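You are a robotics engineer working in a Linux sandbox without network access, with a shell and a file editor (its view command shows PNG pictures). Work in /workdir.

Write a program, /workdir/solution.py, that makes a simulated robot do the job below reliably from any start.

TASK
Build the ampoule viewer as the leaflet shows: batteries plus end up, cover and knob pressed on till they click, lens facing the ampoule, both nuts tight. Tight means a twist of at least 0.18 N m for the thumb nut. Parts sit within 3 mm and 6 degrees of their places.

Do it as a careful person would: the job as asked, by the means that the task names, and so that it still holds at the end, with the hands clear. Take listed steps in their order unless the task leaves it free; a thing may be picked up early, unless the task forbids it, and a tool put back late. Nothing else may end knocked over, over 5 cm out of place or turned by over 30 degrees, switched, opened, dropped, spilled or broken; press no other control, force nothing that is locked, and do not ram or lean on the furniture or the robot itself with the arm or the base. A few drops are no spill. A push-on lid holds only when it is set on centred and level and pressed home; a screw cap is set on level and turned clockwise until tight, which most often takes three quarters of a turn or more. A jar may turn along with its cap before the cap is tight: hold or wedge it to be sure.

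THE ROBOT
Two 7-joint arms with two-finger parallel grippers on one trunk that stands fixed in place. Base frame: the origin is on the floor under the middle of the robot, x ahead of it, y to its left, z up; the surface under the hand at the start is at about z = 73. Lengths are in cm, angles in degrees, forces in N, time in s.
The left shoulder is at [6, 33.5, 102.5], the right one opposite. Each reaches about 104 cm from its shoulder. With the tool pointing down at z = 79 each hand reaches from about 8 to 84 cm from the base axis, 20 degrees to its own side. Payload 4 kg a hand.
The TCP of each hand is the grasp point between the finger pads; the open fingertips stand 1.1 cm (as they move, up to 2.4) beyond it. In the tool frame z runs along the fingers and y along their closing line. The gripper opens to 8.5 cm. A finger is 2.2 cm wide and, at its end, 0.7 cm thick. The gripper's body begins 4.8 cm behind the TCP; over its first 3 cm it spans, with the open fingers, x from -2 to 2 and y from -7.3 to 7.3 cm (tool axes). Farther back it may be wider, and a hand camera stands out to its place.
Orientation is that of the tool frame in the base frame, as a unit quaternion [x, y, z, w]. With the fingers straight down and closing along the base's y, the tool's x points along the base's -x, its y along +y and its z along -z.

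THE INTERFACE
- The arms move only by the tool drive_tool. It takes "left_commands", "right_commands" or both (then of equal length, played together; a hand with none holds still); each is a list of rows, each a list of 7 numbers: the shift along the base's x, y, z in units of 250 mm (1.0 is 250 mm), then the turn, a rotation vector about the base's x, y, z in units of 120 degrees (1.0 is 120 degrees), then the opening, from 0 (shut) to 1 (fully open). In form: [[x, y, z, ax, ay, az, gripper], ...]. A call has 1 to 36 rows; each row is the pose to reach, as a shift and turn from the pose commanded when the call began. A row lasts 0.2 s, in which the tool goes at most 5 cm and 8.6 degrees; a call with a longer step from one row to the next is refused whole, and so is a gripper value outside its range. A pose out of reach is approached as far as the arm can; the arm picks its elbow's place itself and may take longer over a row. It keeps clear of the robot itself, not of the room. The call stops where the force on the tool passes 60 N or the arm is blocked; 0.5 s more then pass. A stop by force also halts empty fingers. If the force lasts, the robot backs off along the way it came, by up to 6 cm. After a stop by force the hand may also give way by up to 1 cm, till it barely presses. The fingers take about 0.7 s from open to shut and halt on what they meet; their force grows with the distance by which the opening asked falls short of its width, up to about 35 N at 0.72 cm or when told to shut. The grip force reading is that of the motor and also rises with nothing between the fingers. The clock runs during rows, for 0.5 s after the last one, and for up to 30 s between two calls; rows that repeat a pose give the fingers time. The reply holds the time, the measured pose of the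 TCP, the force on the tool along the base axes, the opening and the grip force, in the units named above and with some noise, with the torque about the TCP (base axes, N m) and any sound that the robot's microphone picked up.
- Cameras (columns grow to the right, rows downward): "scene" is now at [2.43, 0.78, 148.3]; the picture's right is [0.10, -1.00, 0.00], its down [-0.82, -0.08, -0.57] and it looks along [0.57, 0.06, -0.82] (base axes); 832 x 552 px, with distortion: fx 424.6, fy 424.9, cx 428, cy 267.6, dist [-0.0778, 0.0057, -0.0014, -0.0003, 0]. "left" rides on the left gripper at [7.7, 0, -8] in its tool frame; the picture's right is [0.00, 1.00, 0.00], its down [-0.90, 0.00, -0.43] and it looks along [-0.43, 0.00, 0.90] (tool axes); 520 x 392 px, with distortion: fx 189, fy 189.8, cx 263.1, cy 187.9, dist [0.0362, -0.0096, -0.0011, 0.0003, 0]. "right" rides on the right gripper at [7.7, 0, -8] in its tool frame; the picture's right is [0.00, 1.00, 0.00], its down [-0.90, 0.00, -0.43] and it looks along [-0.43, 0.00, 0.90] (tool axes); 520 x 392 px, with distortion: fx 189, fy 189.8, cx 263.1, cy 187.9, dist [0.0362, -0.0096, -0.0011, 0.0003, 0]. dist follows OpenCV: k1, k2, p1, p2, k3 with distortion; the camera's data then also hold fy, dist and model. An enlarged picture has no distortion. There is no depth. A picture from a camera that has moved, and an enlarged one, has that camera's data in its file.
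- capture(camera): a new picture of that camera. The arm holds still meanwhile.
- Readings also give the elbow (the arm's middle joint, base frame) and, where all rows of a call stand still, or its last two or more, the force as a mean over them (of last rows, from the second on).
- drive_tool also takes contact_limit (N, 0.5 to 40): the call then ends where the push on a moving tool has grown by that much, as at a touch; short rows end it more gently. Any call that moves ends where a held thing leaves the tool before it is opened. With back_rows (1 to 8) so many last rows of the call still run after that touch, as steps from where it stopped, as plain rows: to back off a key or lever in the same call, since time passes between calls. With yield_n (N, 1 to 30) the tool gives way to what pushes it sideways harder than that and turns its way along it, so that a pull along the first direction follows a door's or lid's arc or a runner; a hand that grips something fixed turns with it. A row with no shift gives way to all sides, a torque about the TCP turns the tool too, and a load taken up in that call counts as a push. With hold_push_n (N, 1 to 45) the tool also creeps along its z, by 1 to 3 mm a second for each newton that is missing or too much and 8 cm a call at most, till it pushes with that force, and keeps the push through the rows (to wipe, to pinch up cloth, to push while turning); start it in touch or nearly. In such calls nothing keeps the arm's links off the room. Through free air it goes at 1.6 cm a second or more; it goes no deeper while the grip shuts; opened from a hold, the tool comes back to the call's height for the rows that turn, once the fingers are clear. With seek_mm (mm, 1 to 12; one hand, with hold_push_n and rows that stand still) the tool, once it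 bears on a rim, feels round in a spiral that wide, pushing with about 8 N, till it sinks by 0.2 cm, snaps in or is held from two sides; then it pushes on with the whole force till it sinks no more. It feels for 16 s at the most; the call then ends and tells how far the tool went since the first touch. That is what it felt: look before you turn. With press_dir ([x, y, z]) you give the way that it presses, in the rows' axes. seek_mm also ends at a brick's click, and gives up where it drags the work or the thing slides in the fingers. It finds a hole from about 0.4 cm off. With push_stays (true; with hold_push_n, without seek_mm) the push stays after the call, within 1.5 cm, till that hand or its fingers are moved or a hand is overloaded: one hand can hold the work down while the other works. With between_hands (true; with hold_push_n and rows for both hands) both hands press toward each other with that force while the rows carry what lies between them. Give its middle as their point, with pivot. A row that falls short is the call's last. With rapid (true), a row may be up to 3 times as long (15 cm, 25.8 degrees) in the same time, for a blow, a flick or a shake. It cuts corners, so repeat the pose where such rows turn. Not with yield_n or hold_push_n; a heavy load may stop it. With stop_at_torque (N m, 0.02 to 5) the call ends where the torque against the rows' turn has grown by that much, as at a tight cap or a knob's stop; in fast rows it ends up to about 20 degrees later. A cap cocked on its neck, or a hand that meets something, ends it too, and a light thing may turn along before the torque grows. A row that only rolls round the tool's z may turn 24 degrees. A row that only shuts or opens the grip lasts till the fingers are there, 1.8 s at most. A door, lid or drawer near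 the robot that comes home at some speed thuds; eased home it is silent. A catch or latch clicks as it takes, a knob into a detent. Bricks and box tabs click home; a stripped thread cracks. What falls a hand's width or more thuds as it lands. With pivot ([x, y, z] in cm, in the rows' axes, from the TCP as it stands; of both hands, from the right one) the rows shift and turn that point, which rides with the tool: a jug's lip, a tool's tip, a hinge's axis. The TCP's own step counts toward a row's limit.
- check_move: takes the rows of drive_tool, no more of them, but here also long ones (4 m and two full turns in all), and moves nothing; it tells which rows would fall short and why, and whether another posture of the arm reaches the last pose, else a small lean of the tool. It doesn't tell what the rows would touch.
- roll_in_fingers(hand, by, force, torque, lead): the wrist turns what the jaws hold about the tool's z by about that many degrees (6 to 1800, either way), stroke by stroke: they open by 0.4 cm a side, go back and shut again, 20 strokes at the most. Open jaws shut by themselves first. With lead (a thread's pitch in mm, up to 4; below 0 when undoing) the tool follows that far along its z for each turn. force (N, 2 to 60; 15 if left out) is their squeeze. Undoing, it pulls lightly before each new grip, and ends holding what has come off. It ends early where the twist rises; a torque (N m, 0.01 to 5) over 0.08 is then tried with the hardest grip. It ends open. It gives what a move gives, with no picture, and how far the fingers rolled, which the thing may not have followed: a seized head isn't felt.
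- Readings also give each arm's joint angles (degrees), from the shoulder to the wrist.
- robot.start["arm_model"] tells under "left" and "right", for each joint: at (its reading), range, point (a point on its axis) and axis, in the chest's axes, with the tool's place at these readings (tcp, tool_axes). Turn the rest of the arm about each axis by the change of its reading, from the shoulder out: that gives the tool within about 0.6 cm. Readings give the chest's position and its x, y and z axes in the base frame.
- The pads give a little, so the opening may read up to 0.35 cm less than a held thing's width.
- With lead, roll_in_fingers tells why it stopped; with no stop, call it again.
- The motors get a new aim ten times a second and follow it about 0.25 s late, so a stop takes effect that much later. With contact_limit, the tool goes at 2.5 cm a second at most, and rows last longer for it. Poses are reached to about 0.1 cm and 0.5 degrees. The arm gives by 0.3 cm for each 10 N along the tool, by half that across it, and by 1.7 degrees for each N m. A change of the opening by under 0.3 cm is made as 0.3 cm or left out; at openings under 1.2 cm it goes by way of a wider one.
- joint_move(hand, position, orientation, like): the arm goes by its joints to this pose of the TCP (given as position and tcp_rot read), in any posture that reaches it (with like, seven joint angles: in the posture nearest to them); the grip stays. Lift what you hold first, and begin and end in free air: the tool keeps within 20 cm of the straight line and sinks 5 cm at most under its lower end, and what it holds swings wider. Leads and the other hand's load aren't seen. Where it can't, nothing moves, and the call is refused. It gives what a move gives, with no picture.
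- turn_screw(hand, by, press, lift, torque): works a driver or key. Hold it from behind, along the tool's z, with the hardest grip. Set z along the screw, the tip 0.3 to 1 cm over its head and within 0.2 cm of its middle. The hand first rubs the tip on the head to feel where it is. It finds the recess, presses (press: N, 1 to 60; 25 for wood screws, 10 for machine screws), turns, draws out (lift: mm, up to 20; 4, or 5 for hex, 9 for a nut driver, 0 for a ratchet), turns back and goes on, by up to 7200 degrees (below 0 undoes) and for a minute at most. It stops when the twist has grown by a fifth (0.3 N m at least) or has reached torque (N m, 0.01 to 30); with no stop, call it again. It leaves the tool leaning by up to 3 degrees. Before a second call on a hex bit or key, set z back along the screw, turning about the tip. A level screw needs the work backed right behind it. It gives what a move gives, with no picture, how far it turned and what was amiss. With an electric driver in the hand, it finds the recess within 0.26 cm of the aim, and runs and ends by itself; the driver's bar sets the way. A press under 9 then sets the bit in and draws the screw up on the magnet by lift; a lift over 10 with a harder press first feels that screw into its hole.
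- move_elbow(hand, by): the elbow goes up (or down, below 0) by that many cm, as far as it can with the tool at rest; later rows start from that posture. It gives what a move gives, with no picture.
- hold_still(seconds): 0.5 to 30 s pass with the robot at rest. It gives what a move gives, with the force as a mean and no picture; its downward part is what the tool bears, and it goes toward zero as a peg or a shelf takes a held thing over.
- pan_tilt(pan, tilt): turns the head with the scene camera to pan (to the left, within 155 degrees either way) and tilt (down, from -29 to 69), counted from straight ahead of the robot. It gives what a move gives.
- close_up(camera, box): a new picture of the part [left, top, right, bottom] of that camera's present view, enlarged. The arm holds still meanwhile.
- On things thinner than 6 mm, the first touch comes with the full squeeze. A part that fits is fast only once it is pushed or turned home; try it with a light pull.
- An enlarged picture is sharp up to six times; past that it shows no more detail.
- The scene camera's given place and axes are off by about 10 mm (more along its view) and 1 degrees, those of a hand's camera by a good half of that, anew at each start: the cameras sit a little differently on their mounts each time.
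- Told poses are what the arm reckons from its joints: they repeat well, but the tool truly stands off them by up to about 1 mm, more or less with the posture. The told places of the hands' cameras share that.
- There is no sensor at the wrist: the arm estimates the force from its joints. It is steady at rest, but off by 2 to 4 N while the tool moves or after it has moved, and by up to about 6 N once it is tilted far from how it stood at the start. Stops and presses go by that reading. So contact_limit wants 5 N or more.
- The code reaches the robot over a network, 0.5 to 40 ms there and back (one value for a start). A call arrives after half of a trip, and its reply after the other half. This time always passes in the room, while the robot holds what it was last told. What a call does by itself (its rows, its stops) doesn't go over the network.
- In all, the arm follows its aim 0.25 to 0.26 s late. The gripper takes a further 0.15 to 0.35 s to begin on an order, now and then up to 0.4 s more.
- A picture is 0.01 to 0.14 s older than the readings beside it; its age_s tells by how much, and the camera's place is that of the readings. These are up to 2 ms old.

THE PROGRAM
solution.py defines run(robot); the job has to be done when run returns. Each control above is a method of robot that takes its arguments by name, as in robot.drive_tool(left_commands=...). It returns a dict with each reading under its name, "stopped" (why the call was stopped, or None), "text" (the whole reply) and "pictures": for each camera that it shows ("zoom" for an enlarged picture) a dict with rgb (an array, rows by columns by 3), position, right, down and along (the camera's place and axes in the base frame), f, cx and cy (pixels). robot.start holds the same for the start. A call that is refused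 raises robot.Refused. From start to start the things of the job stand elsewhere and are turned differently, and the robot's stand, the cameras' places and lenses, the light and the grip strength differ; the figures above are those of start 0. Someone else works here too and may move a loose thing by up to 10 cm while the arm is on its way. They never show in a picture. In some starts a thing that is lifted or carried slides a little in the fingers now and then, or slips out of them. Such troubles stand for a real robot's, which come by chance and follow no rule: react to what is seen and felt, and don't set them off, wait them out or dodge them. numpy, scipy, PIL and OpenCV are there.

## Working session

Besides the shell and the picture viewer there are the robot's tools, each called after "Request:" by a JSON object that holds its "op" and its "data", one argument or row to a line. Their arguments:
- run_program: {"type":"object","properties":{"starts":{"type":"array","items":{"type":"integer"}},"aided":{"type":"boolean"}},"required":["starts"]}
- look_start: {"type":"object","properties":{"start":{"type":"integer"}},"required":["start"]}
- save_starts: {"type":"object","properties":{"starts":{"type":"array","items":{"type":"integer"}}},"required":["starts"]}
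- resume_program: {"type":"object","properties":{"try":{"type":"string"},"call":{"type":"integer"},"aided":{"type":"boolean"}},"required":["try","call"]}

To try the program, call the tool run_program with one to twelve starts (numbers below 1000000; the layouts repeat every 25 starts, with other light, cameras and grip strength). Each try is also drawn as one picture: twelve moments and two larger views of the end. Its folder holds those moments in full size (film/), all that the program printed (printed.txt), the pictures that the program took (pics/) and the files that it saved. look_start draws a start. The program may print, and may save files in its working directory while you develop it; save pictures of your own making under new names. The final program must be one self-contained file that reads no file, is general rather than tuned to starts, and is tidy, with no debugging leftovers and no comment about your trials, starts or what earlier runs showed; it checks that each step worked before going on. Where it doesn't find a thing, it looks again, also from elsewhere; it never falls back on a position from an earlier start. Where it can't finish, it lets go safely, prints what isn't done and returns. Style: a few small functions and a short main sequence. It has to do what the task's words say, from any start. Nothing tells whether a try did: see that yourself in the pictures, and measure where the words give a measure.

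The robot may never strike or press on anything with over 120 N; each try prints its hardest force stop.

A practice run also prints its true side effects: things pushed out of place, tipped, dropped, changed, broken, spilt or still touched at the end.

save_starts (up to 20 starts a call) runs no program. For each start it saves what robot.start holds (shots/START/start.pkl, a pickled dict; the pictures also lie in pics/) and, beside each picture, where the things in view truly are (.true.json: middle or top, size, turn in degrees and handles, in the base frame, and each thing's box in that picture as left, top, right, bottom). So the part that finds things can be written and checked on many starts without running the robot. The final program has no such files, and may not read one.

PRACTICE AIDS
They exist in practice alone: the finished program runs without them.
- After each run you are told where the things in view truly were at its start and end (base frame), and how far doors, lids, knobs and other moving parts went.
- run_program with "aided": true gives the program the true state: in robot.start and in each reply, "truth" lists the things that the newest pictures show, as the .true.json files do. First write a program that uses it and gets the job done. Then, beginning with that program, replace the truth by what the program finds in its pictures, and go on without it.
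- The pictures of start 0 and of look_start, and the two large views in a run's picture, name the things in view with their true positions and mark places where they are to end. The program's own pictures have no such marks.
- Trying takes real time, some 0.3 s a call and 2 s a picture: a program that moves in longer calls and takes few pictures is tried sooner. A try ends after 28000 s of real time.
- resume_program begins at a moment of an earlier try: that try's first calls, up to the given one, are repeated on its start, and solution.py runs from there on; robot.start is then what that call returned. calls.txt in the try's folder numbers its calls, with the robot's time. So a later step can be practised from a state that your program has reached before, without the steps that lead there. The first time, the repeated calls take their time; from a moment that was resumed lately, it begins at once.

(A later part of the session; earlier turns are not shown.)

```bash
cd /workdir; cat src/a_geom.py src/b_parts.py src/d_arm.py
```

```text
from collections import namedtuple
from contextlib import suppress
from functools import lru_cache

import cv2
import numpy as np
from scipy.optimize import least_squares
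from scipy.spatial.transform import Rotation


# ---------------------------------------------------------------- frames (4 x 4, cm, degrees)

def frame(x=0.0, y=0.0, z=0.0, yaw=0.0, pitch=0.0, roll=0.0):
    T = np.eye(4)
    T[:3, :3] = Rotation.from_euler('ZYX', [yaw, pitch, roll], degrees=True).as_matrix()
    T[:3, 3] = x, y, z
    return T


def nudge(step):
    """The frame of a shift and a rotation vector (radians)."""
    T = frame(*step[:3])
    T[:3, :3] = Rotation.from_rotvec(step[3:]).as_matrix()
    return T


def step_of(T):
    return np.r_[T[:3, 3], Rotation.from_matrix(T[:3, :3]).as_rotvec()]


def inv(T):
    return np.linalg.inv(T)


def apply(T, points):
    return np.asarray(points) @ T[:3, :3].T + T[:3, 3]


def norm(v):
    return np.linalg.norm(v, axis=-1)


def yaw_of(T):
    return np.degrees(np.arctan2(-T[0, 1], T[1, 1]))


def tilt_of(T):
    return np.degrees(np.arccos(np.clip(T[2, 2], -1, 1)))


# ---------------------------------------------------------------- shapes

Piece = namedtuple('Piece', 'round at half colour solid drawn')


def box(size_x, size_y, low, high, colour=None, x=0.0, y=0.0, drawn=True):
    half = np.array([size_x, size_y, high - low]) / 2
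    return Piece(False, frame(x, y, (low + high) / 2), half, colour, high > low, drawn)


def rod(diameter, low, high, colour=None, x=0.0, y=0.0, drawn=True):
    return box(diameter, diameter, low, high, colour, x, y, drawn)._replace(round=True)


def hole(diameter, z, x=0.0, y=0.0):
    return rod(diameter, z, z, x=x, y=y)


def placed(shape, T):
    return [piece._replace(at=T @ piece.at) for piece in shape]


def spread(half, gap):
    count = max(1, round(2 * half / gap))
    return (np.arange(count) + 0.5) / count * 2 * half - half


def piece_edges(piece, eye, gap):
    """Points and directions of the edges that face an eye, all in the piece's own frame."""
    half, axes, lines = piece.half, np.eye(3), []
    if piece.round:
        angle = spread(np.pi, min(gap / half[0], 0.5))
        out = np.c_[np.cos(angle), np.sin(angle), 0 * angle]
        for end in (1, -1) if piece.solid else (1,):
            seen = (end * eye[2] > half[2]) | (piece.solid & (out @ eye > half[0]))
            lines.append(((out * half[0] + end * half[2] * axes[2])[seen], np.cross(axes[2], out)[seen]))
        if piece.solid and norm(eye[:2]) > half[0]:
            along = spread(half[2], gap)[:, None] * axes[2]
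            for side in (1, -1):
                a = np.arctan2(eye[1], eye[0]) + side * np.arccos(half[0] / norm(eye[:2]))
                lines.append((along + half[0] * np.array([np.cos(a), np.sin(a), 0]), 0 * along + axes[2]))
    else:
        for k, i, j in ((0, 1, 2), (1, 0, 2), (2, 0, 1))[:3 if piece.solid else 2]:
            along = spread(half[k], gap)[:, None] * axes[k]
            for a, b in ((1, 1), (-1, 1), (1, -1), (-1, -1))[:4 if piece.solid else 2]:
                if b * eye[j] > half[j] or (piece.solid and a * eye[i] > half[i]):
                    lines.append((along + a * half[i] * axes[i] + b * half[j] * axes[j], 0 * along + axes[k]))
    lines.append((np.zeros((0, 3)),) * 2)
    return np.vstack([line[0] for line in lines]), np.vstack([line[1] for line in lines])


def entry(piece, eye, points, slack=0.0):
    """Where the rays from an eye (0) to points (1) enter a solid piece; infinite where they miss."""
    back = inv(piece.at)
    start = apply(back, eye)
    ray = apply(back, points) - start + 1e-9
    half = np.maximum(piece.half + slack, 1e-3)
    ends = (np.array([-half, half]) - start)[:, None] / ray
    near, far = ends.min(0).max(1), ends.max(0).min(1)
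    if piece.round:
        square = (ray[:, :2] ** 2).sum(1)
        middle = -ray[:, :2] @ start[:2] / square
        rest = middle ** 2 - (start[:2] @ start[:2] - half[0] ** 2) / square
        chord = np.sign(rest) * np.sqrt(np.abs(rest))
        near, far = np.maximum(near, middle - chord), np.minimum(far, middle + chord)
    return np.where((near < far) & (near > 0), near, np.inf)


def hidden(solids, eye, points, slack):
    mask = np.zeros(len(points), bool)
    for piece in solids:
        if piece.solid:
            mask |= entry(piece, eye, points, slack) < 1
    return mask


def outline(shape, eye, gap, others=()):
    """Points and directions of the edges of a placed shape that an eye sees past the other solids."""
    points, ways = [], []
    for piece in shape:
        if piece.drawn:
            p, d = piece_edges(piece, apply(inv(piece.at), eye), gap)
            points.append(apply(piece.at, p))
            ways.append(d @ piece.at[:3, :3].T)
    points, ways = np.vstack(points), np.vstack(ways)
    seen = ~hidden(shape, eye, points, -0.02) & ~hidden(others, eye, points, 0.04)
    return points[seen], ways[seen]


def distance(piece, points):
    """From points to a piece, negative inside it."""
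    p = np.abs(apply(inv(piece.at), points))
    q = np.stack([norm(p[..., :2]), p[..., 2]], -1) - piece.half[1:] if piece.round else p - piece.half
    return norm(np.maximum(q, 0)) + np.minimum(q.max(-1), 0)


def corners(shape, margin=0.0):
    signs = np.array(list(np.ndindex(2, 2, 2))) * 2 - 1
    return np.vstack([apply(piece.at, signs * (piece.half + margin)) for piece in shape])


def skin(piece, gap):
    """Points all over a piece's surface."""
    p = np.stack(np.meshgrid(*[np.linspace(-1, 1, int(2 * half / gap) + 2) for half in piece.half]), -1).reshape(-1, 3)
    p = p[np.abs(p).max(1) == 1]
    if piece.round:
        p[:, :2] *= (np.abs(p[:, :2]).max(1) / (norm(p[:, :2]) + 1e-9))[:, None]
    return apply(piece.at, p * piece.half)


# ---------------------------------------------------------------- the things of the job

TABLE = 73.0
PLATE = TABLE + 1.6
PITCH = 11.0        # from rod to rod
ROD_TOP = 13.4      # above the plate

# The base's frame: on the plate at the middle rod, x away from the battery box, y along the rods.
BASE = [box(15, 27, -1.6, 0, 'plate', x=-4.5),
        *[box(2.12, 2.52, 0, 0, y=k * PITCH) for k in (-1, 0, 1)],
        *[rod(0.6, -0.3, ROD_TOP - 0.2 - (k == 0) * 1.1, y=k * PITCH) for k in (-1, 0, 1)],
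        rod(0.5, 0, 0.6, x=-5.2),
        rod(2.16, 0, 1.15, x=-9.8), hole(1.27, 1.15, x=-9.8),
        rod(1.2, 0, 0.2, x=-9, y=-9.5), rod(0.6, 0.2, 1.3, x=-9, y=-9.5),
        box(4.2, 7.2, 0, 2.8, 'black', x=-9, y=8.8), box(3.44, 6.42, 2.8, 3.6, 'black', x=-9, y=8.8),
        hole(2.76, 3.6, x=-9, y=7.3), hole(2.76, 3.6, x=-9, y=10.3)]


def turned(piece, **angles):
    return piece._replace(at=piece.at @ frame(**angles))


POST = [box(2.38, 1.98, 0, 11.2, 'pale'), box(2.36, 1.96, 11.19, 11.2, 'steel', drawn=False), hole(0.72, 11.2),
        *[box(0.5, 0.46, 11.2, 11.2, x=0.95 * side) for side in (1, -1)],
        *[turned(box(11.2, 0.46, 5.6, 5.6, x=1.19 * side), pitch=90 * side) for side in (1, -1)]]
BAR = [box(26, 5, 0, 1.6, 'teal'), *[hole(0.7, 1.6, x=k * PITCH, y=0.7) for k in (-1, 0, 1)]]
BATTERY = [rod(2.53, 0, 3.43, 'blue'), rod(2.53, 3.43, 4.8), rod(2.4, 4.8, 4.85, 'steel', drawn=False), hole(0.64, 5.0)]
LENS = [rod(2.0, 0, 1.4, 'black'), turned(rod(4.95, 3.52, 4.52, 'black'), roll=90),
        turned(rod(4.2, 3.51, 4.53, drawn=False), roll=90), turned(rod(2.6, 3.5, 4.54, 'clear', drawn=False), roll=90),
        *[turned(hole(4.2, 4.02, y=0.51 * side), roll=-90 * side) for side in (1, -1)]]
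AMPOULE = [rod(1.6, 0, 2.4, 'amber'), rod(1.6, 2.4, 3.5), rod(1.6, 3.5, 3.9, 'amber'),
           rod(0.9, 3.9, 5.7, 'amber', drawn=False), rod(0.6, 6.2, 7.3, 'amber')]
VIAL = [rod(3.0, 0.1, 3.3, 'label'), rod(3.0, 3.3, 5.0, 'label', drawn=False), rod(2.3, 5.45, 5.75, 'cap')]
POST_RACK = [box(4.2, 5.4, -0.8, 0, 'wood', drawn=False), rod(0.5, 0, 3.5, drawn=False)]
PANEL_RACK = [box(10, 5, -0.75, 0.05, 'wood', drawn=False), box(7.95, 1.9, 0.05, 1.75, 'wood')]

# Its shape; how many there are; the angle after which it looks the same again (0: round);
# what it stands in, how high, and how far it may lean there about its x and y.
Kind = namedtuple('Kind', 'shape count period stand rise sway', defaults=([], 0, (0, 0)))
KINDS = {
    'base': Kind(BASE, 1, 360, [], PLATE - TABLE),
    'black panel': Kind([box(9.45, 0.3, 0, 10.7, 'black')], 1, 180, PANEL_RACK, 0.75, (2, 0)),
    'white panel': Kind([box(9.45, 0.3, 0, 10.7, 'steel')], 1, 180, PANEL_RACK, 0.75, (2, 0)),
    'post': Kind(POST, 3, 180, POST_RACK, 0.8),
    'bar': Kind(BAR, 1, 360),
    'block': Kind([box(16, 4.44, 0, 2, 'wood'), hole(1.3, 2), rod(1.1, 2, 2.9, x=-6)], 1, 360),
    'cover': Kind([box(7.16, 4.18, 0.06, 2.8, 'black')], 1, 180),
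    'vial': Kind(VIAL, 12, 0),
    'battery': Kind(BATTERY, 2, 0),
    'cup': Kind([rod(3.12, 0.04, 2.84, 'yellow'), hole(1.93, 2.84)], 1, 0),
    'nut': Kind([rod(2.5, 0.42, 1.54, 'yellow'), hole(0.65, 1.54)], 2, 0),
    'knob': Kind([rod(2.14, 0.12, 1.77, 'red')], 1, 0),
    'ampoule': Kind(AMPOULE, 1, 0, [rod(3.6, -0.4, 1.6, drawn=False)], 0.4, (2, 2)),
    'lens': Kind(LENS, 1, 180),
    'stalk': Kind([rod(1.2, 0.18, 3.92, 'pale'), rod(1.0, 4.03, 4.04, 'steel')], 1, 0),
}

# The tints that count as a colour: from (red, blue, brightness) to (red, blue, brightness).
COLOURS = {
    'amber': [(0.2, -0.75, -1.6, 0.5, -0.28, -0.5)],
    'black': [(-0.18, 0.0, -3, 0.03, 0.22, -0.65)],
    'blue': [(-0.42, 0.17, -1.3, -0.12, 0.5, -0.3)],
    'clear': [(-2, -2, -0.75, 2, 2, 1)],
    'pale': [(-0.2, -0.12, -0.95, 0.1, 0.2, 0.6)],
    'plate': [(-0.26, 0.11, -0.7, -0.15, 0.24, 0.2)],
    'red': [(0.45, -0.18, -1.5, 1.2, 0.18, 0)],
    'steel': [(-0.12, 0.06, -0.7, 0.0, 0.18, 0.6)],
    'table': [(-0.04, -0.1, -0.8, 0.06, 0.03, 0.3), (-0.08, 0, 0.09, 0, 0.1, 0.4)],
    'teal': [(-0.8, -0.03, -1.2, -0.38, 0.2, -0.2)],
    'wood': [(0.11, -0.36, -1.3, 0.3, -0.11, 0)],
    'yellow': [(-0.05, -1.4, -1.4, 0.3, -0.45, 0.2)]}
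COLOURS['cap'] = COLOURS['red'] + [(-1.1, -0.5, -1.1, -0.5, -0.15, 0), (-0.8, 0.4, -1, -0.35, 0.9, 0.1)]
COLOURS['label'] = COLOURS['cap'] + COLOURS['black'] + COLOURS['steel'] + COLOURS['clear']
COLOURS['ground'] = COLOURS['table'] + COLOURS['plate'] + COLOURS['wood']


# ---------------------------------------------------------------- the arms

FULL_OPENING = 8.5
WRIST = 31.0        # from the wrist's middle to the TCP
REACH = 71.8        # from the shoulder to the wrist's middle, the elbow still a little bent
TRAVEL = PLATE + ROD_TOP + 3.0      # whatever travels stays above this height
TURNING = 70.0      # the hand turns no farther ahead than this
RESTING = [-65, 15, -10, 90, 5, 75, 125]      # joint angles
MOUNT = frame(7.7, 0, -8, pitch=-25.5) @ frame(yaw=90)


class Trouble(Exception):
    """A step did not work as it should."""


class Slip(Trouble):
    """A thing has slipped out of the fingers."""


def tool(x, y, z, yaw=0.0, lean=0.0):
    """The frame of a tool that points down, its tip leaning away from its camera by `lean`."""
    return frame(x, y, z, yaw, 180 - lean)


def tip_length(opening):
    return np.sqrt(5.7 ** 2 - (opening / 2 - 0.5) ** 2) - 3.25


def hand_shape(opening, camera=True):
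    tip, inner = tip_length(opening), opening / 2
    shape = [box(3.8, 8.4, -10, -4.8), rod(7.6, -32, -10), box(3, 3.8, -11.8, -7.8, x=-3.8)]
    for side in (1, -1):
        shape += [box(2.2, 0.7, tip - 3.8, tip, y=side * (inner + 0.35)),
                  box(1.5, 0.7, tip - 3.8, tip - 0.6, y=side * (inner + 1.0)),
                  box(3.9, 3.1, -6, tip - 3.6, y=side * (inner + 1.55)),
                  box(3.0, 3.0, -9, tip - 5.6 + opening / 8, y=side * (4.7 + opening / 7))]
    return shape + camera * [box(6, 2.8, -12, -7.8, x=6.8), box(5, 9, -16.5, -13.3, x=5.4)]


@lru_cache
def hand_points(opening):
    return np.vstack([skin(piece, 0.7 + 0.04 * piece.half.max()) for piece in hand_shape(opening)])


def clearances(points, obstacles):
    """From some points to each obstacle near them."""
    low, high = points.min(0) - 2, points.max(0) + 2
    near = [(piece, corners([piece])) for piece in obstacles]
    return np.array([distance(piece, points[points[:, 2] < c[:, 2].max() + 2]).min(initial=9) for piece, c in near
                     if (c.max(0) > low).all() and (c.min(0) < high).all()] + [9])


def zoom(robot, camera, pose, lens, points):
    """An enlarged picture of the part of a camera's view that holds the points."""
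    p = apply(inv(pose), points)
    p = p[:, :2] / np.maximum(p[:, 2:], 1)
    square = np.minimum((p ** 2).sum(1, keepdims=True), 3)
    pixels = p * (1 + lens['dist'][0] * square + lens['dist'][1] * square ** 2) * lens['f'] + [lens['cx'], lens['cy']]
    size = np.array(lens['rgb'].shape[1::-1])
    low, high = np.clip(pixels.min(0), 0, size), np.clip(pixels.max(0), 0, size)
    half = size / 2 * np.clip(((high - low) / size).max(), 1 / 6, 0.9)
    middle = np.clip((low + high) / 2, half, size - half)
    return robot.close_up(camera=camera, box=[int(v) for v in (*(middle - half), *(middle + half))])['pictures']['zoom']


class Arm:
    def __init__(self, robot, name):
        self.robot, self.name = robot, name
        self.side = 1 if name == 'left' else -1
        self.shoulder = np.array([6, 33.5 * self.side, 102.5])
        self.lens = robot.start['pictures'][name]
        self.table = table_colour(self.lens)
        self.fix, self.bias, self.base = np.eye(4), np.zeros(3), None
        self.asked = FULL_OPENING
        self.thing, self.held, self.width, self.clicked = None, None, 0.0, False
        self.read(robot.start)

    def read(self, reply):
        self.reply = reply
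        self.pose = frame(*(reply[self.name + '_position'] + self.bias))
        self.pose[:3, :3] = Rotation.from_quat(reply[self.name + '_tcp_rot']).as_matrix()
        self.opening = reply[self.name + '_width']
        self.clicked |= any(sound in reply.get('text', '').partition('heard:')[2] for sound in ('snap', 'click'))
        return reply

    def carry(self, thing, held):
        """Note a thing in the hand, and its frame in the tool's."""
        self.thing, self.held = thing, held

    @property
    def load(self):
        return placed(self.thing.kind.shape, self.held) if self.thing else []

    def look(self, points):
        """An enlarged view of the points. The camera's told frame also refines the tool's."""
        picture = zoom(self.robot, self.name, self.pose @ MOUNT @ self.fix, self.lens, points)
        view = View(picture, self.fix, self.table, leeway=4)
        self.pose = view.told @ inv(MOUNT)
        self.bias = self.pose[:3, 3] - self.reply[self.name + '_position']
        view.blockers = placed(hand_shape(self.opening, camera=False), self.pose)
        return view

    def to_wrist(self, T):
        return T[:3, 3] - WRIST * T[:3, 2] - self.shoulder

    def twist(self, T):
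        """How far the tool is turned from the arm's own bearing, counted away from the last joint's nearer stop."""
        x, y, _ = self.to_wrist(T)
        return (self.side * (yaw_of(T) - np.degrees(np.arctan2(y, x))) + 10) % 360 - 10

    def reaches(self, T):
        return 30 < norm(self.to_wrist(T)) < REACH and 8 < self.twist(T) < 325

    def leaned(self, T):
        """T, with the tip leaned outward as far as is needed to reach it."""
        x, y, _ = T[:3, 3] - self.shoulder
        T, turn = T.copy(), Rotation.from_rotvec(np.radians(np.array([y, -x, 0]) / np.hypot(x, y))).as_matrix()
        for _ in range(40):
            if norm(self.to_wrist(T)) > REACH:
                T[:3, :3] = turn @ T[:3, :3]
        return T

    def path(self, start, end, pace):
        """Frames on the straight way from start to end, turning the way round that the last joint allows."""
        def untwisted(T):
            x, y, _ = self.to_wrist(T)
            twist = self.twist(T)
            if abs((yaw_of(T) - yaw_of(self.pose) + 180) % 360 - 180) < 5 and norm((T - self.pose)[:2, 3]) < 15:
                twist += 360 * round((170 - self.reply[self.name + '_joint angles'][6] - twist) / 360)
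            yaw = self.side * twist + np.degrees(np.arctan2(y, x))
            return yaw, step_of(T @ inv(tool(*T[:3, 3], yaw)))[3:]
        (yaw0, lean0), (yaw1, lean1) = untwisted(start), untwisted(end)
        turn = np.hypot(yaw1 - yaw0, np.degrees(norm(lean1 - lean0)))
        count = int(max(norm(end[:3, 3] - start[:3, 3]) / pace, turn / min(7.5, 4 * pace))) + 1
        return [frame(*(start + s * (end - start))[:3, 3]) @ nudge(np.r_[0, 0, 0, lean0 + s * (lean1 - lean0)])
                @ tool(0, 0, 0, yaw0 + s * (yaw1 - yaw0)) for s in np.arange(1, count + 1) / count]

    def drive(self, frames, **options):
        turns = [Rotation.from_matrix(T[:3, :3] @ self.pose[:3, :3].T).as_rotvec(degrees=True) for T in frames]
        rows = [[*((T - self.pose)[:3, 3] / 25), *(turn / 120), self.asked / FULL_OPENING] for T, turn in zip(frames, turns)]
        self.read(self.robot.drive_tool(**{self.name + '_commands': np.array(rows).tolist()}, **options))
        if self.thing and self.opening < self.asked + 0.12:
            thing, self.thing = self.thing, None
            raise Slip(f'the {thing.name} slipped out of the fingers')
        return self.reply

    def short_of(self, T):
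        return norm((T - self.pose)[:3, 3])

    def go(self, *stops, pace=3.5):
        """Through free air, by way of the given frames."""
        frames = [T for a, b in zip((self.pose, *stops), stops) if norm(step_of(inv(a) @ b)) > 0.002
                  for T in self.path(a, b, pace) + [b]]
        while frames:
            within = [norm(step_of(inv(self.pose) @ T)[3:]) < 2.9 for T in frames[:36]]
            count = (within + [False]).index(False)
            end = frames[count - 1]
            if not self.drive(frames[:count])['stopped'] and self.short_of(end) > 0.8:
                self.drive(self.path(self.pose, end, pace)[:36])
            if self.reply['stopped'] or self.short_of(end) > 0.8:
                raise Trouble(f'the {self.name} arm was held up on its way')
            frames = frames[count:]

    def feel(self, T, limit=8, pace=0.5):
        """Straight toward T until the push has grown by the limit; tells whether it was stopped."""
        return self.drive(self.path(self.pose, T, max(pace, self.short_of(T) / 35))[:36], contact_limit=limit)['stopped']

    def aside(self, T, by):
        """T, shifted along the fingers' closing line to the side that is easier to reach."""
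        return min((T @ frame(y=by * side) for side in (1, -1)), key=lambda option: norm(self.to_wrist(option)))

    def above(self, T):
        """T, raised till the hand and its load are at the height for travel."""
        lowest = corners(placed(hand_shape(self.asked) + self.load, T))[:, 2].min()
        return self.leaned(frame(z=max(TRAVEL - lowest, 0)) @ T)

    def travel(self, T):
        """Up, over and down to T; the turning is done well before the leaflets."""
        ends = [self.above(self.pose), self.above(T)]
        inner = [frame(x=min(TURNING - end[0, 3], 0)) @ end for end in ends]
        self.go(ends[0], *inner, ends[1], T)

    def park(self):
        """Out of the way and out of the head's view, in a posture that leaves all joints room."""
        spot = tool(26, 70 * self.side, 104, 110 * self.side)
        try:
            if self.short_of(spot) > 2:
                self.travel(spot)
        except Trouble:
            self.drive(self.path(self.pose, frame(z=max(104 - self.pose[2, 3], 1)) @ self.pose, 2))
        if self.short_of(spot) > 2 or np.abs(np.subtract(self.reply[self.name + '_joint angles'], RESTING)).max() > 90:
            self.read(self.robot.joint_move(hand=self.name, position=spot[:3, 3].tolist(), like=RESTING,
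                                            orientation=Rotation.from_matrix(spot[:3, :3]).as_quat().tolist()))

    def grip(self, opening):
        self.asked = float(np.clip(opening, 0, FULL_OPENING))
        self.drive([self.pose] * 4)
```

```bash
cd /workdir; cat src/c_view.py src/c_wfind.py; cat hook.py build.py l.sh v.sh m.py dev.py ed.py
```

```text
# ---------------------------------------------------------------- pictures and fitting

STILL = np.zeros((1, 3))      # a list of shifts that holds no other than none


class View:
    """One picture with its camera. `told` is the camera's given frame, `fix` the correction of its mount."""

    def __init__(self, picture, fix=np.eye(4), table=None, leeway=1.0):
        self.told = np.eye(4)
        axes = np.column_stack([picture['right'], picture['down'], picture['along']])
        self.told[:3, :3], self.told[:3, 3] = Rotation.from_matrix(axes).as_matrix(), picture['position']
        self.f, self.centre = picture['f'], np.array([picture['cx'], picture['cy']])
        self.rgb = np.asarray(picture['rgb'], np.float32)
        if 'dist' in picture:
            given = np.array([[self.f, 0, self.centre[0]], [0, picture['fy'], self.centre[1]], [0, 0, 1]])
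            wanted = given.copy()
            wanted[1, 1] = self.f
            self.rgb = cv2.undistort(self.rgb, given, np.array(picture['dist']), None, wanted)
        self.size = np.array(self.rgb.shape[1::-1])
        self.table, self.leeway = table, leeway
        self.blockers, self.blurs, self.masks = [], {}, {}
        self.mount(fix)

    def mount(self, fix):
        self.pose = self.told @ fix
        self.eye, self.back = self.pose[:3, 3], inv(self.pose)

    def project(self, points):
        p = apply(self.back, points)
        return self.centre + self.f * p[..., :2] / np.maximum(p[..., 2:], 0.1)

    def on_level(self, pixels, z):
        ray = np.c_[(pixels - self.centre) / self.f, np.ones(len(pixels))] @ self.pose[:3, :3].T
        return self.eye + ray * (z - self.eye[2]) / np.minimum(ray[:, 2:], -1e-3)

    def inside(self, pixels, border=3):
        return ((pixels > border) & (pixels < self.size - 1 - border)).all(-1)

    def scale(self, point):
        """Pixels to the centimetre at a point."""
        return self.f / max(apply(self.back, point)[2], 1)

    def blurred(self, sigma):
        sigma = round(2 * sigma) / 2
        if sigma not in self.blurs:
            self.blurs[sigma] = cv2.GaussianBlur(self.rgb, (0, 0), sigma)
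        return self.blurs[sigma]

    def mask(self, colour):
        """How well each pixel has a colour, by its red and blue against green and its brightness against the table's."""
        if colour not in self.masks:
            red, green, blue = cv2.split(np.log((self.blurred(1) + 12) / np.float32(self.table + 12)))
            tint = np.dstack([red - green, blue - green, (red + green + blue) / 3])
            misses = [(np.maximum(np.float32(r[:3]) - tint, tint - np.float32(r[3:])) * np.float32([25, 25, 6])).max(2)
                      for r in COLOURS[colour]]
            self.masks[colour] = np.clip(1 - np.min(misses, 0) / self.leeway, 0, 1)
        return self.masks[colour]

    def normals(self, points, ways):
        """The directions across some edges in the picture, and how long each bit of edge looks (up to 1)."""
        d = self.project(points + 0.01 * ways) - self.project(points)
        return np.c_[-d[:, 1], d[:, 0]] / (norm(d)[:, None] + 1e-9), np.minimum(norm(d) / np.quantile(norm(d), 0.9), 1)


def sample(image, pixels):
    pixels = pixels.astype(np.float32)
    return cv2.remap(image, pixels[..., 0], pixels[..., 1], cv2.INTER_LINEAR, borderMode=cv2.BORDER_REPLICATE)


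def edge_gaps(view, shape, reach, others=()):
    """For the shape's edges: points, pixels per cm of their motion, pixels to the picture's edge, weights."""
    middle = shape[0].at[:3, 3]
    gap = max(5 / view.scale(middle), 0.06)
    points, ways = outline(shape, view.eye, gap, [*view.blockers, *others])
    keep = view.inside(view.project(points))
    points, ways = points[keep], ways[keep]
    if not len(points):
        return points, points, np.zeros(0), np.zeros(0)
    pixels, (normal, length) = view.project(points), view.normals(points, ways)
    reach = max(reach * view.scale(middle), 2.0)
    stride = max(1.0, reach / 10)
    offsets = np.arange(-np.ceil(reach / stride) - 2, np.ceil(reach / stride) + 3) * stride
    line = pixels[:, None] + offsets[:, None] * normal[:, None]
    image = view.blurred(min(0.8 * stride, 3))
    profile = sum(sample(image, line + k * normal[:, None, ::-1] * [1, -1]) for k in (-2, 0, 2)) / 3
    slope = norm(profile[:, 2:] - profile[:, :-2])
    before, here, after = slope[:, :-2], slope[:, 1:-1], slope[:, 2:]
    contrast = here / (norm(profile[:, 2:-2]) + 40)
    merit = np.sqrt(contrast) * ((here >= before) & (here > after)) * np.exp(-(offsets[2:-2] / reach) ** 2)
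    best = (np.arange(len(points)), merit.argmax(1))
    shift = 0.5 * (after - before)[best] / np.maximum((2 * here - before - after)[best], 1e-6)
    weight = length * np.clip(contrast[best] / 0.06 - 0.25, 0, 1) * (merit[best] > 0)
    lever = np.stack([((view.project(points + 0.01 * a) - pixels) * normal).sum(1) for a in np.eye(3)], 1) / 0.01
    gaps = offsets[2:-2][best[1]] + stride * np.clip(shift, -0.5, 0.5)
    usual = np.quantile(np.abs(gaps[weight > 0]), 0.6) if weight.any() else 0
    return points, lever, gaps, weight / (1 + (gaps / max(2.5 * usual, 0.25 * reach, 0.8)) ** 2) ** 2


def rows_for(T, points, lever):
    """How the edges move in the picture as the frame T is nudged."""
    local = lever @ T[:3, :3]
    return np.c_[local, np.cross(apply(inv(T), points), local)]


def fit(views, shape, T, spreads, reach=0.5, others=(), fix_spreads=None, prior=None):
    """The frame at which a shape's edges meet those of the pictures, held near `prior` by `spreads` (cm, degrees).
    With fix_spreads the mount of the views' camera is fitted too."""
    prior = T if prior is None else prior
    sigmas = np.r_[spreads, np.zeros(6) if fix_spreads is None else fix_spreads] * np.tile([1, 1, 1] + [np.pi / 180] * 3, 2)
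    stiff = np.maximum(sigmas, 1e-6) ** -2
    fix = inv(views[0].told) @ views[0].pose
    for span in [*np.geomspace(reach, 0.06, 6 + int(6 * reach)), 0.06, 0.06]:
        hessian = np.diag(stiff)
        pull = -stiff * np.r_[step_of(inv(prior) @ T), step_of(fix) * (fix_spreads is not None)]
        for view in views:
            points, lever, gaps, weight = edge_gaps(view, placed(shape, T), span, others)
            rows = np.c_[rows_for(T, points, lever), -rows_for(view.pose, points, lever)]
            hessian += 0.25 * (rows.T * weight) @ rows
            pull += 0.25 * (rows.T * weight) @ gaps
        step = np.linalg.solve(hessian, pull)
        T = T @ nudge(step[:6])
        if fix_spreads is not None:
            fix = fix @ nudge(step[6:])
            for view in views:
                view.mount(fix)
    return T


def edge_score(view, shape, shifts, tolerance, others=()):
    """For each shift of a placed shape: how much of its outline lies within `tolerance` cm of an edge (0 to 1)."""
    scale = view.scale(shape[0].at[:3, 3])
    points, ways = outline(shape, view.eye, max(2 * tolerance, 3 / scale), [*view.blockers, *others])
    if len(points) < 6:
        return np.zeros(len(shifts))
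    points, ways = points[::1 + len(points) // 200], ways[::1 + len(points) // 200]
    width = max(tolerance * scale, 1.2)
    across, length = view.normals(points, ways)
    pixels, image = view.project(points + shifts[:, None]), view.blurred(0.6 * width)
    a, b = sample(image, pixels + width * across), sample(image, pixels - width * across)
    seen = view.inside(pixels) * length
    return (np.tanh(norm(a - b) / (norm(a + b) / 2 + 40) / 0.12) ** 2 * seen).sum(1) / np.maximum(seen.sum(1), 0.6 * length.sum())


def agreement(views, shape, others=()):
    """How closely a placed shape's outline lies on the edges of some views (0 to 1)."""
    return np.mean([edge_score(view, shape, STILL, 0.04, others)[0] for view in views])


def grid(radius, gap):
    x, y = np.meshgrid(*[np.arange(-radius, radius + 1e-6, gap)] * 2)
    return np.c_[x.ravel(), y.ravel(), 0 * x.ravel()]


def snap(view, shape, T, radius, turns=(0,), tolerance=0.25, others=()):
    """The level shift and turn of the frame T that lays a shape's outline best on the picture's edges."""
    shifts = grid(radius, tolerance)
    scores = np.array([edge_score(view, placed(shape, T @ frame(yaw=turn)), shifts, tolerance, others) for turn in turns])
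    turn, shift = np.unravel_index(scores.argmax(), scores.shape)
    return frame(*shifts[shift]) @ T @ frame(yaw=turns[turn])


def surface(view, shape, others=(), count=9):
    """Points on the coloured faces of a placed shape that the view shows, and the name of each one's colour."""
    points, names = [], []
    for piece in shape:
        if piece.colour:
            slack = -min(0.15, 0.3 * piece.half.max())
            outer = view.project(corners([piece]))
            u, v = np.meshgrid(*np.linspace(outer.min(0), outer.max(0), count + 2)[1:-1].T)
            far = apply(view.pose, 200 * np.c_[(np.c_[u.ravel(), v.ravel()] - view.centre) / view.f, np.ones(u.size)])
            reach = entry(piece, view.eye, far)
            hit = np.isfinite(entry(piece, view.eye, far, slack))
            hit &= ~(np.min([entry(p, view.eye, far) for p in shape if p.solid], 0) < reach - 1e-6)
            points += list(view.eye + (far[hit] - view.eye) * reach[hit, None])
            names += [piece.colour] * hit.sum()
    points = np.reshape(points, (-1, 3))
    seen = ~hidden([*view.blockers, *others], view.eye, points, 0.04)
    return points[seen], np.array(names, str)[seen]


def match(view, shape, others):
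    """How well a placed shape's outline and colours lie on those of a view (0 to 1)."""
    return agreement([view], shape, others) * colour_score(view, *surface(view, shape, others), STILL)[0]


def table_colour(picture):
    view = View(picture)
    pixels = view.project(grid(24, 0.5) * [1, 1.8, 1] + [54, 0, TABLE])
    colours = sample(view.rgb, pixels[view.inside(pixels)][None])[0]
    lit = norm(colours) > 0.8 * np.median(norm(colours))
    plain = lit & (colours.max(1) < 250) & (colours[:, 0] > colours[:, 2])
    return np.median(colours[plain if plain.sum() > 100 else lit], 0)


# ---------------------------------------------------------------- finding things

SURE = 0.3      # the least rating of a thing that is really there
CLEAR = 0.45    # a rating that leaves little doubt


class Thing:
    def __init__(self, name, pose, racked=True):
        self.name, self.kind, self.pose = name, KINDS[name], pose
        self.stand = self.kind.stand if racked else []
        self.rating = 1.0

    @property
    def shape(self):
        return placed(self.kind.shape + self.stand, self.pose)

    @property
    def place(self):
        return self.pose[:3, 3]

    def overlaps(self, other):
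        return any(distance(piece, apply(b.pose, corners(b.kind.shape).mean(0))) < 0.4
                   for a, b in ((self, other), (other, self)) for piece in placed(a.kind.shape, a.pose) if piece.solid)


def colour_score(view, points, names, shifts):
    """For each shift of some points: how well the picture has their colours there (0 to 1)."""
    score = np.full(len(shifts), float(len(points) > 0))
    for name in set(names):
        pixels = view.project(points[names == name] + shifts[:, None])
        seen = view.inside(pixels)
        share = (sample(view.mask(name), pixels) * seen).sum(1) / np.maximum(seen.sum(1), 0.6 * seen.shape[1])
        score *= np.minimum(1.15 * share, 1) ** 0.75
    return score


def surroundings(view, shape, others):
    """Points on the ground round a placed shape that the view shows."""
    angle = spread(np.pi, 0.25)
    ring = np.c_[np.cos(angle), np.sin(angle), 0 * angle]
    ring /= (norm(ring) if shape[0].round else np.abs(ring).max(1))[:, None]
    points = apply(shape[0].at, ring * (shape[0].half + 0.6) - [0, 0, shape[0].half[2] - 0.4])
    return points[~hidden([*shape, *view.blockers, *others], view.eye, points, 0.2)]


def likeness(view, shape, shifts, tolerance, others=()):
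    """For each shift of a placed shape: how well its colours, its outline and its surroundings agree with a view."""
    score = colour_score(view, *surface(view, shape, others, 6), shifts)
    good = score > 0.2
    score[~good] = 0
    if good.any():
        ring = surroundings(view, shape, others)
        ground = colour_score(view, ring, np.full(len(ring), 'ground'), shifts[good]) if len(ring) else 0.7
        score[good] *= edge_score(view, shape, shifts[good], tolerance, others) * (0.3 + 0.7 * ground)
    return score


def rate(view, thing, others):
    """How well a view shows a thing. Colours that the other things explain count for little."""
    points, names = surface(view, placed(thing.kind.shape, thing.pose), others, 6)
    shares = [np.mean(hidden([p for p in others if p.colour and set(COLOURS[p.colour]) & set(COLOURS[name])],
                             view.eye, view.eye + 3 * (points[names == name] - view.eye), 0.15)) for name in set(names)]
    return likeness(view, thing.shape, STILL, 0.06, others)[0] * (1 - 0.8 * max(shares, default=0) ** 2)


def refine(view, thing, others):
    """Fit a standing thing to a view, either way round where its ends differ little, and rate it."""
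    options = []
    for flip in range(0, thing.kind.period or 1, 180):
        thing.pose = fit([view], thing.kind.shape + thing.stand, thing.pose @ frame(yaw=flip),
                         [0.5, 0.5, 0, 0, 0, 8 * bool(thing.kind.period)], 0.4, others)
        options.append((rate(view, thing, others), thing.pose))
    thing.rating, thing.pose = max(options, key=lambda option: option[0])
    return thing


def search(view, name, places, others=(), most=2, racked=True, tolerance=0.3):
    """The likeliest things of a kind that stand on the given places of the ground."""
    kind, found = KINDS[name], []
    middle, rise = np.r_[places.mean(0)[:2], TABLE], [0, 0, kind.rise * racked]
    turns = np.arange(0, kind.period or 1, 10 if kind.shape[0].half.max() > 4 else 15)
    scores = np.array([likeness(view, Thing(name, frame(*middle + rise, turn), racked).shape, places - middle, tolerance)
                       for turn in turns])
    while len(found) < most and scores.max() > 0.2:
        turn, place = np.unravel_index(scores.argmax(), scores.shape)
        scores[:, norm(places - places[place]) < max(kind.shape[0].half[:2].max(), 1.5)] = 0
        found.append(refine(view, Thing(name, frame(*places[place] + rise, turns[turn]), racked), others))
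    return found


def solids(things):
    return [piece for thing in things for piece in thing.shape if piece.solid]


def discover(patches, known, names, disproved=()):
    """The things, besides the known ones, that some views show, each on its own patch of places."""
    def lacking(name):
        return KINDS[name].count - sum(thing.name == name for thing in things)

    things, found = list(known), []
    for name in filter(lacking, names):
        options = [(thing, view) for view, places in patches
                   for thing in search(view, name, places, solids(known), lacking(name) + 4)
                   if not any(other.name == name and thing.overlaps(other) for other in disproved)]
        found += sorted(options, key=lambda option: -option[0].rating)
    for least in (0.6, CLEAR, SURE):
        for thing, view in found:
            if thing.rating > least and lacking(thing.name) and not any(map(thing.overlaps, things)):
                thing.rating = rate(view, thing, solids(things))
                things += [thing] * bool(thing.rating > least)
    REJ[:] = [t for t, v in found if not any(map(t.overlaps, things)) and setattr(t, 'rating', rate(v, t, solids(things))) is None]  #DBG
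    return things[len(known):]
REJ = []  #DBG


import time as _time, pickle as _pickle, traceback as _tb
np.set_printoptions(precision=3, suppress=True, linewidth=200)
_N = [0]
def LOG(*a):
    with open('log.txt', 'a') as f:
        print(f'[{_N[0]}]', *[round(float(x), 3) if isinstance(x, (float, np.floating)) else x for x in a], file=f)
def SHOW(T):
    e = Rotation.from_matrix(T[:3, :3]).as_euler('ZYX', degrees=True)
    return '(%.2f %.2f %.2f | %.1f %.1f %.1f)' % (*T[:3, 3], *e)
_K = [0]
def KEEP(view, shape, text, k=''):
    im = np.ascontiguousarray(view.rgb.astype(np.uint8)[:, :, ::-1])
    P, D = outline(shape, view.eye, 7 / view.scale(shape[0].at[:3, 3]), view.blockers)
    for u in view.project(P):
        if abs(u).max() < 5000: cv2.circle(im, tuple(np.round(u * 16).astype(int).tolist()), 10, (255, 0, 255), -1, cv2.LINE_AA, 4)
    cv2.putText(im, f'{_N[0]} {text}', (3, 16), 0, .6, (0, 0, 255), 2, cv2.LINE_AA)
    cv2.imwrite(f'k{_N[0]:03d}{k}_{text.replace(" ", "_")}.jpg', im)
    _pickle.dump(dict(told=view.told, pose=view.pose, f=view.f, centre=view.centre, rgb=view.rgb.astype(np.uint8), table=view.table, blockers=[tuple(p) for p in view.blockers], shape=[tuple(p) for p in shape]), open(f'k{_N[0]:03d}{k}.pkl', 'wb'))
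class _Spy:
    def __init__(s, r): s._r = r; s.start = r.start; s.Refused = r.Refused; s.truth = r.start.get('truth')
    def __getattr__(s, n):
        def f(**k):
            t = _time.time(); r = getattr(s._r, n)(**k); _N[0] += 1
            if 'truth' in r: s.truth = r['truth']
            if n not in ('close_up', 'capture'):
                h = k.get('hand') or ('left' if 'left_commands' in k else 'right')
                rows = k.get(h + '_commands')
                std = ('time_s', 'left', 'right', 'chest', 'head')
                extra = ' / '.join(l for l in r.get('text', '').split('\n') if not l.startswith(std))
                LOG('  .', n[:5], h[0], {a: b for a, b in k.items() if 'commands' not in a and a != 'hand'} or '', f'{len(rows)}r' if rows else '', 't', r.get('time_s'), r.get(h + '_position'), 'F', r.get(h + '_wrist_force'), 'w', r.get(h + '_width'), r.get(h + '_finger_force'), 'j7', r.get(h + '_joint angles', [0])[-1], extra)
            return r
        return f
_run = run
def run(robot):
    t = _time.time()
    try:
        _run(_Spy(robot))
    except Exception:
        LOG(_tb.format_exc()[-700:])
    finally:
        LOG('real time', _time.time() - t, 'cpu', _time.process_time())
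import glob,sys
src=''.join(open(f).read() for f in sorted(glob.glob('/workdir/src/*.py')))
if sys.argv[1:]==['final']:
    src=''.join(l for l in src.splitlines(True) if '#DBG' not in l)
else:
    src+=''.join(open(f).read() for f in sys.argv[1:])+open('/workdir/hook.py').read()
open('/workdir/solution.py','w').write(src)
compile(src,'solution.py','exec')
#!/bin/bash
# l.sh run [all]: the log without (or with) the robot's calls
for f in /workdir/runs/$1*/log.txt; do echo "== $f"; if [ -z "$2" ]; then grep -v "  \. " $f | cut -c1-${W:-230}; else cut -c1-${W:-260} $f; fi; done
#!/bin/bash
# v.sh run from to : the full log between two calls, shortened
W=400 ./l.sh $1 all | awk -F'[][]' -v a=$2 -v b=$3 '($2>=a && $2<=b)' | grep -v "aim error" | sed "s/; the commanded pose.*//; s/the force on the tool changed by as much as was asked/TOUCH/; s/'contact_limit'/cl/; s/ (left hand)//; s/ (right hand)//; s/  \. drive//" | cut -c1-${W:-190}
import sys,glob,cv2,numpy as np,os
# usage: m.py cols scale run:pattern ...   montage of kept overlays (kNNN) or pictures (pNNN)
cols=int(sys.argv[1]);sc=float(sys.argv[2]);fs=[]
for a in sys.argv[3:]:
    r,ps=a.split(':');d=glob.glob('/workdir/runs/'+r)[0]
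    for p in ps.split(','):
        fs+=sorted(glob.glob(f'{d}/pics/{p[1:]}*.png') if p[0]=='p' else glob.glob(f'{d}/film/{p[1:]}*') if p[0]=='f' else glob.glob(f'{d}/{p}*.jpg'))
ims=[cv2.resize(cv2.imread(f),(int(520*sc),int(392*sc)),interpolation=cv2.INTER_AREA) for f in fs];h,w=ims[0].shape[:2]
M=np.zeros((h*((len(ims)+cols-1)//cols),w*cols,3),np.uint8)
for k,i in enumerate(ims): M[k//cols*h:k//cols*h+h,k%cols*w:k%cols*w+w]=i
if os.path.exists('/workdir/m1.png'): os.remove('/workdir/m1.png')
cv2.imwrite('/workdir/m1.png',M);print([f.split('/')[-1] for f in fs])
import json,glob,os,sys,pickle,time
import numpy as np, cv2
np.set_printoptions(precision=3,suppress=True,linewidth=200)
exec(compile(''.join(open(f).read() for f in sorted(glob.glob('/workdir/src/*.py'))),'/workdir/all_src.py','exec'))
open('/workdir/all_src.py','w').write(''.join(open(f).read() for f in sorted(glob.glob('/workdir/src/*.py'))))
def pic(path):
    p=json.load(open(path[:-4]+'.json')); p['rgb']=cv2.imread(path)[:,:,::-1].copy(); return p
def rp(run,n):
    return pic(glob.glob(f'/workdir/runs/{run:03d}_*/pics/{n:03d}_*.png')[0])
def draw(view,shapes,up=1,others=(),gap=None):
    im=cv2.resize(view.rgb.astype(np.uint8),None,fx=up,fy=up,interpolation=cv2.INTER_CUBIC)
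    for sh in shapes:
        P,D=outline(sh,view.eye,gap or 6/up/view.scale(sh[0].at[:3,3]),[*view.blockers,*others])
        for u in (view.project(P)+.5)*up-.5:
            if abs(u).max()<5000: cv2.circle(im,tuple(np.round(u*16).astype(int).tolist()),12,(255,0,255),-1,cv2.LINE_AA,4)
    return im
def sheet(ims,out,cols=3,scale=1):
    h=max(i.shape[0] for i in ims);w=max(i.shape[1] for i in ims)
    M=np.zeros((h*((len(ims)+cols-1)//cols),w*cols,3),np.uint8)
    for k,i in enumerate(ims): M[k//cols*h:k//cols*h+i.shape[0],k%cols*w:k%cols*w+i.shape[1]]=i
    if scale!=1: M=cv2.resize(M,None,fx=scale,fy=scale,interpolation=cv2.INTER_AREA)
    cv2.imwrite(out,M[:,:,::-1])
def label(im,t):
    im=np.ascontiguousarray(im); cv2.putText(im,t,(3,14),0,.5,(255,0,0),1,cv2.LINE_AA); return im
def ortho(view,z,x0,x1,y0,y1,k=40,T=np.eye(4)):
    X,Y=np.meshgrid(np.arange(x1,x0,-1/k),np.arange(y1,y0,-1/k),indexing='ij')
    return sample(view.rgb,view.project(apply(T,np.stack([X,Y,0*X+z],-1)))).astype(np.uint8)
def dimfit(views,make,dims,T,free,spreads,reach=.15,fix_spreads=None,pose_sd=0,iters=8,others=()):
    """fit dimensions too; views may get own small shifts (pose_sd) grouped by place"""
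    dims=dict(dims);K=len(free)
    groups={}
    for v in views: groups.setdefault(tuple(np.round(v.told[:3,3]/2)),[]).append(v)
    G=list(groups.values());N=12+K+6*len(G)
    fix=inv(views[0].told)@views[0].pose; own=np.zeros((len(G),6)); told={id(v):v.told.copy() for v in views}
    d2r=np.array([1,1,1]+[np.pi/180]*3)
    sig=np.r_[np.array(spreads)*d2r,(np.zeros(6) if fix_spreads is None else np.array(fix_spreads)*d2r),[.3]*K,np.tile([pose_sd]*3+[pose_sd/60]*3,len(G))]
    st=np.maximum(sig,1e-6)**-2;T0=T.copy()
    for span in [*np.geomspace(reach,.05,iters),.05,.05]:
        H=np.diag(st);b=-st*np.r_[step_of(inv(T0)@T),step_of(fix)*(fix_spreads is not None),np.zeros(K),own.ravel()]
        sh=placed(make(dims),T);pert=[placed(make({**dims,k:dims[k]+.001}),T) for k in free];res=[]
        for gi,g in enumerate(G):
          for v in g:
            for i,pc in enumerate(sh):
                if not pc.drawn: continue
                P,L,e,w=edge_gaps(v,[pc],span,placed([q._replace(half=q.half-[.06,.06,.06]) for j,q in enumerate(sh) if j!=i],np.eye(4))+list(others))
                if not len(P): continue
                loc=apply(inv(pc.at),P)/np.maximum(pc.half,1e-9)*(pc.half>0)
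                J=np.zeros((len(P),N));J[:,:6]=rows_for(T,P,L);J[:,6:12]=-rows_for(v.pose,P,L)
                for k in range(K):
                    q=pert[k][i];J[:,12+k]=((apply(q.at,loc*q.half)-P)*L).sum(1)/.001
                J[:,12+K+6*gi:18+K+6*gi]=J[:,6:12]
                H+=.25*(J.T*w)@J;b+=.25*(J.T*w)@e;res.append(np.c_[e,w])
        s=np.linalg.solve(H,b);T=T@nudge(s[:6])
        if fix_spreads is not None: fix=fix@nudge(s[6:12])
        for k,n in enumerate(free): dims[n]+=s[12+k]
        own+=s[12+K:].reshape(-1,6)
        for gi,g in enumerate(G):
            for v in g: v.mount(fix@nudge(own[gi]))
    r=np.vstack(res);sd=np.sqrt(np.diag(np.linalg.inv(H)))
    print('rms px',np.sqrt((r[:,0]**2*r[:,1]).sum()/r[:,1].sum()).round(3),'mean w',r[:,1].mean().round(2))
    print({n:(round(dims[n],3),round(sd[12+k],3)) for k,n in enumerate(free)}.__repr__().replace('np.float64','').replace('((','(').replace('), (',' ±').replace('))',')'))
    return dims,T,fix,own
def handeye(V,shape,T):
    from scipy.optimize import least_squares
    seen=[]
    for v in V:
        t=snap(v,shape,T,3,(-2,0,2)); t=fit([v],shape,t,[1,1,.7,1,1,2],.8); seen.append(v.back@t)
    def res(x):
        return np.concatenate([step_of(inv(T@frame(*x[6:8],0,x[8]))@v.told@nudge(x[:6])@s)*[1,1,1,15,15,15] for v,s in zip(V,seen)]+[x[:6]*[.05,.05,.05,3,3,3]])
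    r=least_squares(res,np.zeros(9),loss='soft_l1',f_scale=.1);x=r.x
    for v in V: v.mount(nudge(x[:6]))
    return T@frame(*x[6:8],0,x[8])
NAMES={'dimmer knob':'knob','thumb nut':'nut','white panel':'white panel','lamp bar':'bar','spinner cup':'cup','test ampoule':'ampoule','grooved post':'post','battery cover':'cover','lens stalk':'stalk','black panel':'black panel','battery':'battery','magnifying lens':'lens','parts holder':'holder'}
def truth(s):
    out=[]
    for f in sorted(glob.glob(f'/workdir/shots/{s}/pics/*.true.json')):
        for t in json.load(open(f))['things']:
            T=frame(*t['centre'][:2],t['foot_top_z'][0],t['yaw']);n=NAMES[t['name']]
            if n in KINDS and not any(n==m and norm((T-U)[:3,3])<.3 for m,U in out): out.append((n,T))
    return out
def pics(d):
    d=glob.glob('/workdir/runs/'+d)[0]
    return [f for f in sorted(glob.glob(d+'/pics/*.png'),key=lambda f:int(f.split('/')[-1].split('_')[0])) if '/000_' not in f]
def data(s):
    L=pics(f'00[78]_start{s}'); return [pic(f) for f in L]
def startpic(s,cam): return pic(glob.glob(f'/workdir/runs/00[78]_start{s}/pics/000_{cam}.png')[0])
def SHOW(T):
    e = Rotation.from_matrix(T[:3, :3]).as_euler('ZYX', degrees=True)
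    return '(%.2f %.2f %.2f | %.1f %.1f %.1f)' % (*T[:3, 3], *e)
def LOG(*a): print(*a)
def crop(view,shapes,size=150,margin=1.0):
    px=view.project(corners(shapes[0],margin));c=(px.min(0)+px.max(0))/2;h=(px.max(0)-px.min(0)).max()/2
    v=View.__new__(View);v.__dict__.update(view.__dict__);k=size/2/h
    v.rgb=cv2.warpAffine(view.rgb,np.array([[k,0,size/2-k*c[0]],[0,k,size/2-k*c[1]]]),(size,size),flags=cv2.INTER_CUBIC).clip(0,255)
    v.f=view.f*k;v.centre=(view.centre-c)*k+size/2;v.size=np.array([size,size]);return draw(v,shapes)
def kept(run,n):
    d=pickle.load(open(glob.glob(f'/workdir/runs/{run}*/k{n:03d}.pkl')[0],'rb'));T=d['told']
    v=View(dict(right=T[:3,0],down=T[:3,1],along=T[:3,2],position=T[:3,3],f=d['f'],cx=d['centre'][0],cy=d['centre'][1],rgb=d['rgb']),inv(T)@d['pose'],d['table'],4)
    v.blockers=[Piece(*p) for p in d['blockers']];return v,[Piece(*p) for p in d['shape']]
def sub(f,a,b):
    f='/workdir/src/'+f; s=open(f).read(); assert s.count(a)==1,(f,a,s.count(a)); open(f,'w').write(s.replace(a,b))
def cut(f,a,b,new):
    f='/workdir/src/'+f; s=open(f).read(); i=s.index(a); j=s.index(b,i) if b else len(s); open(f,'w').write(s[:i]+new+s[j:])
```

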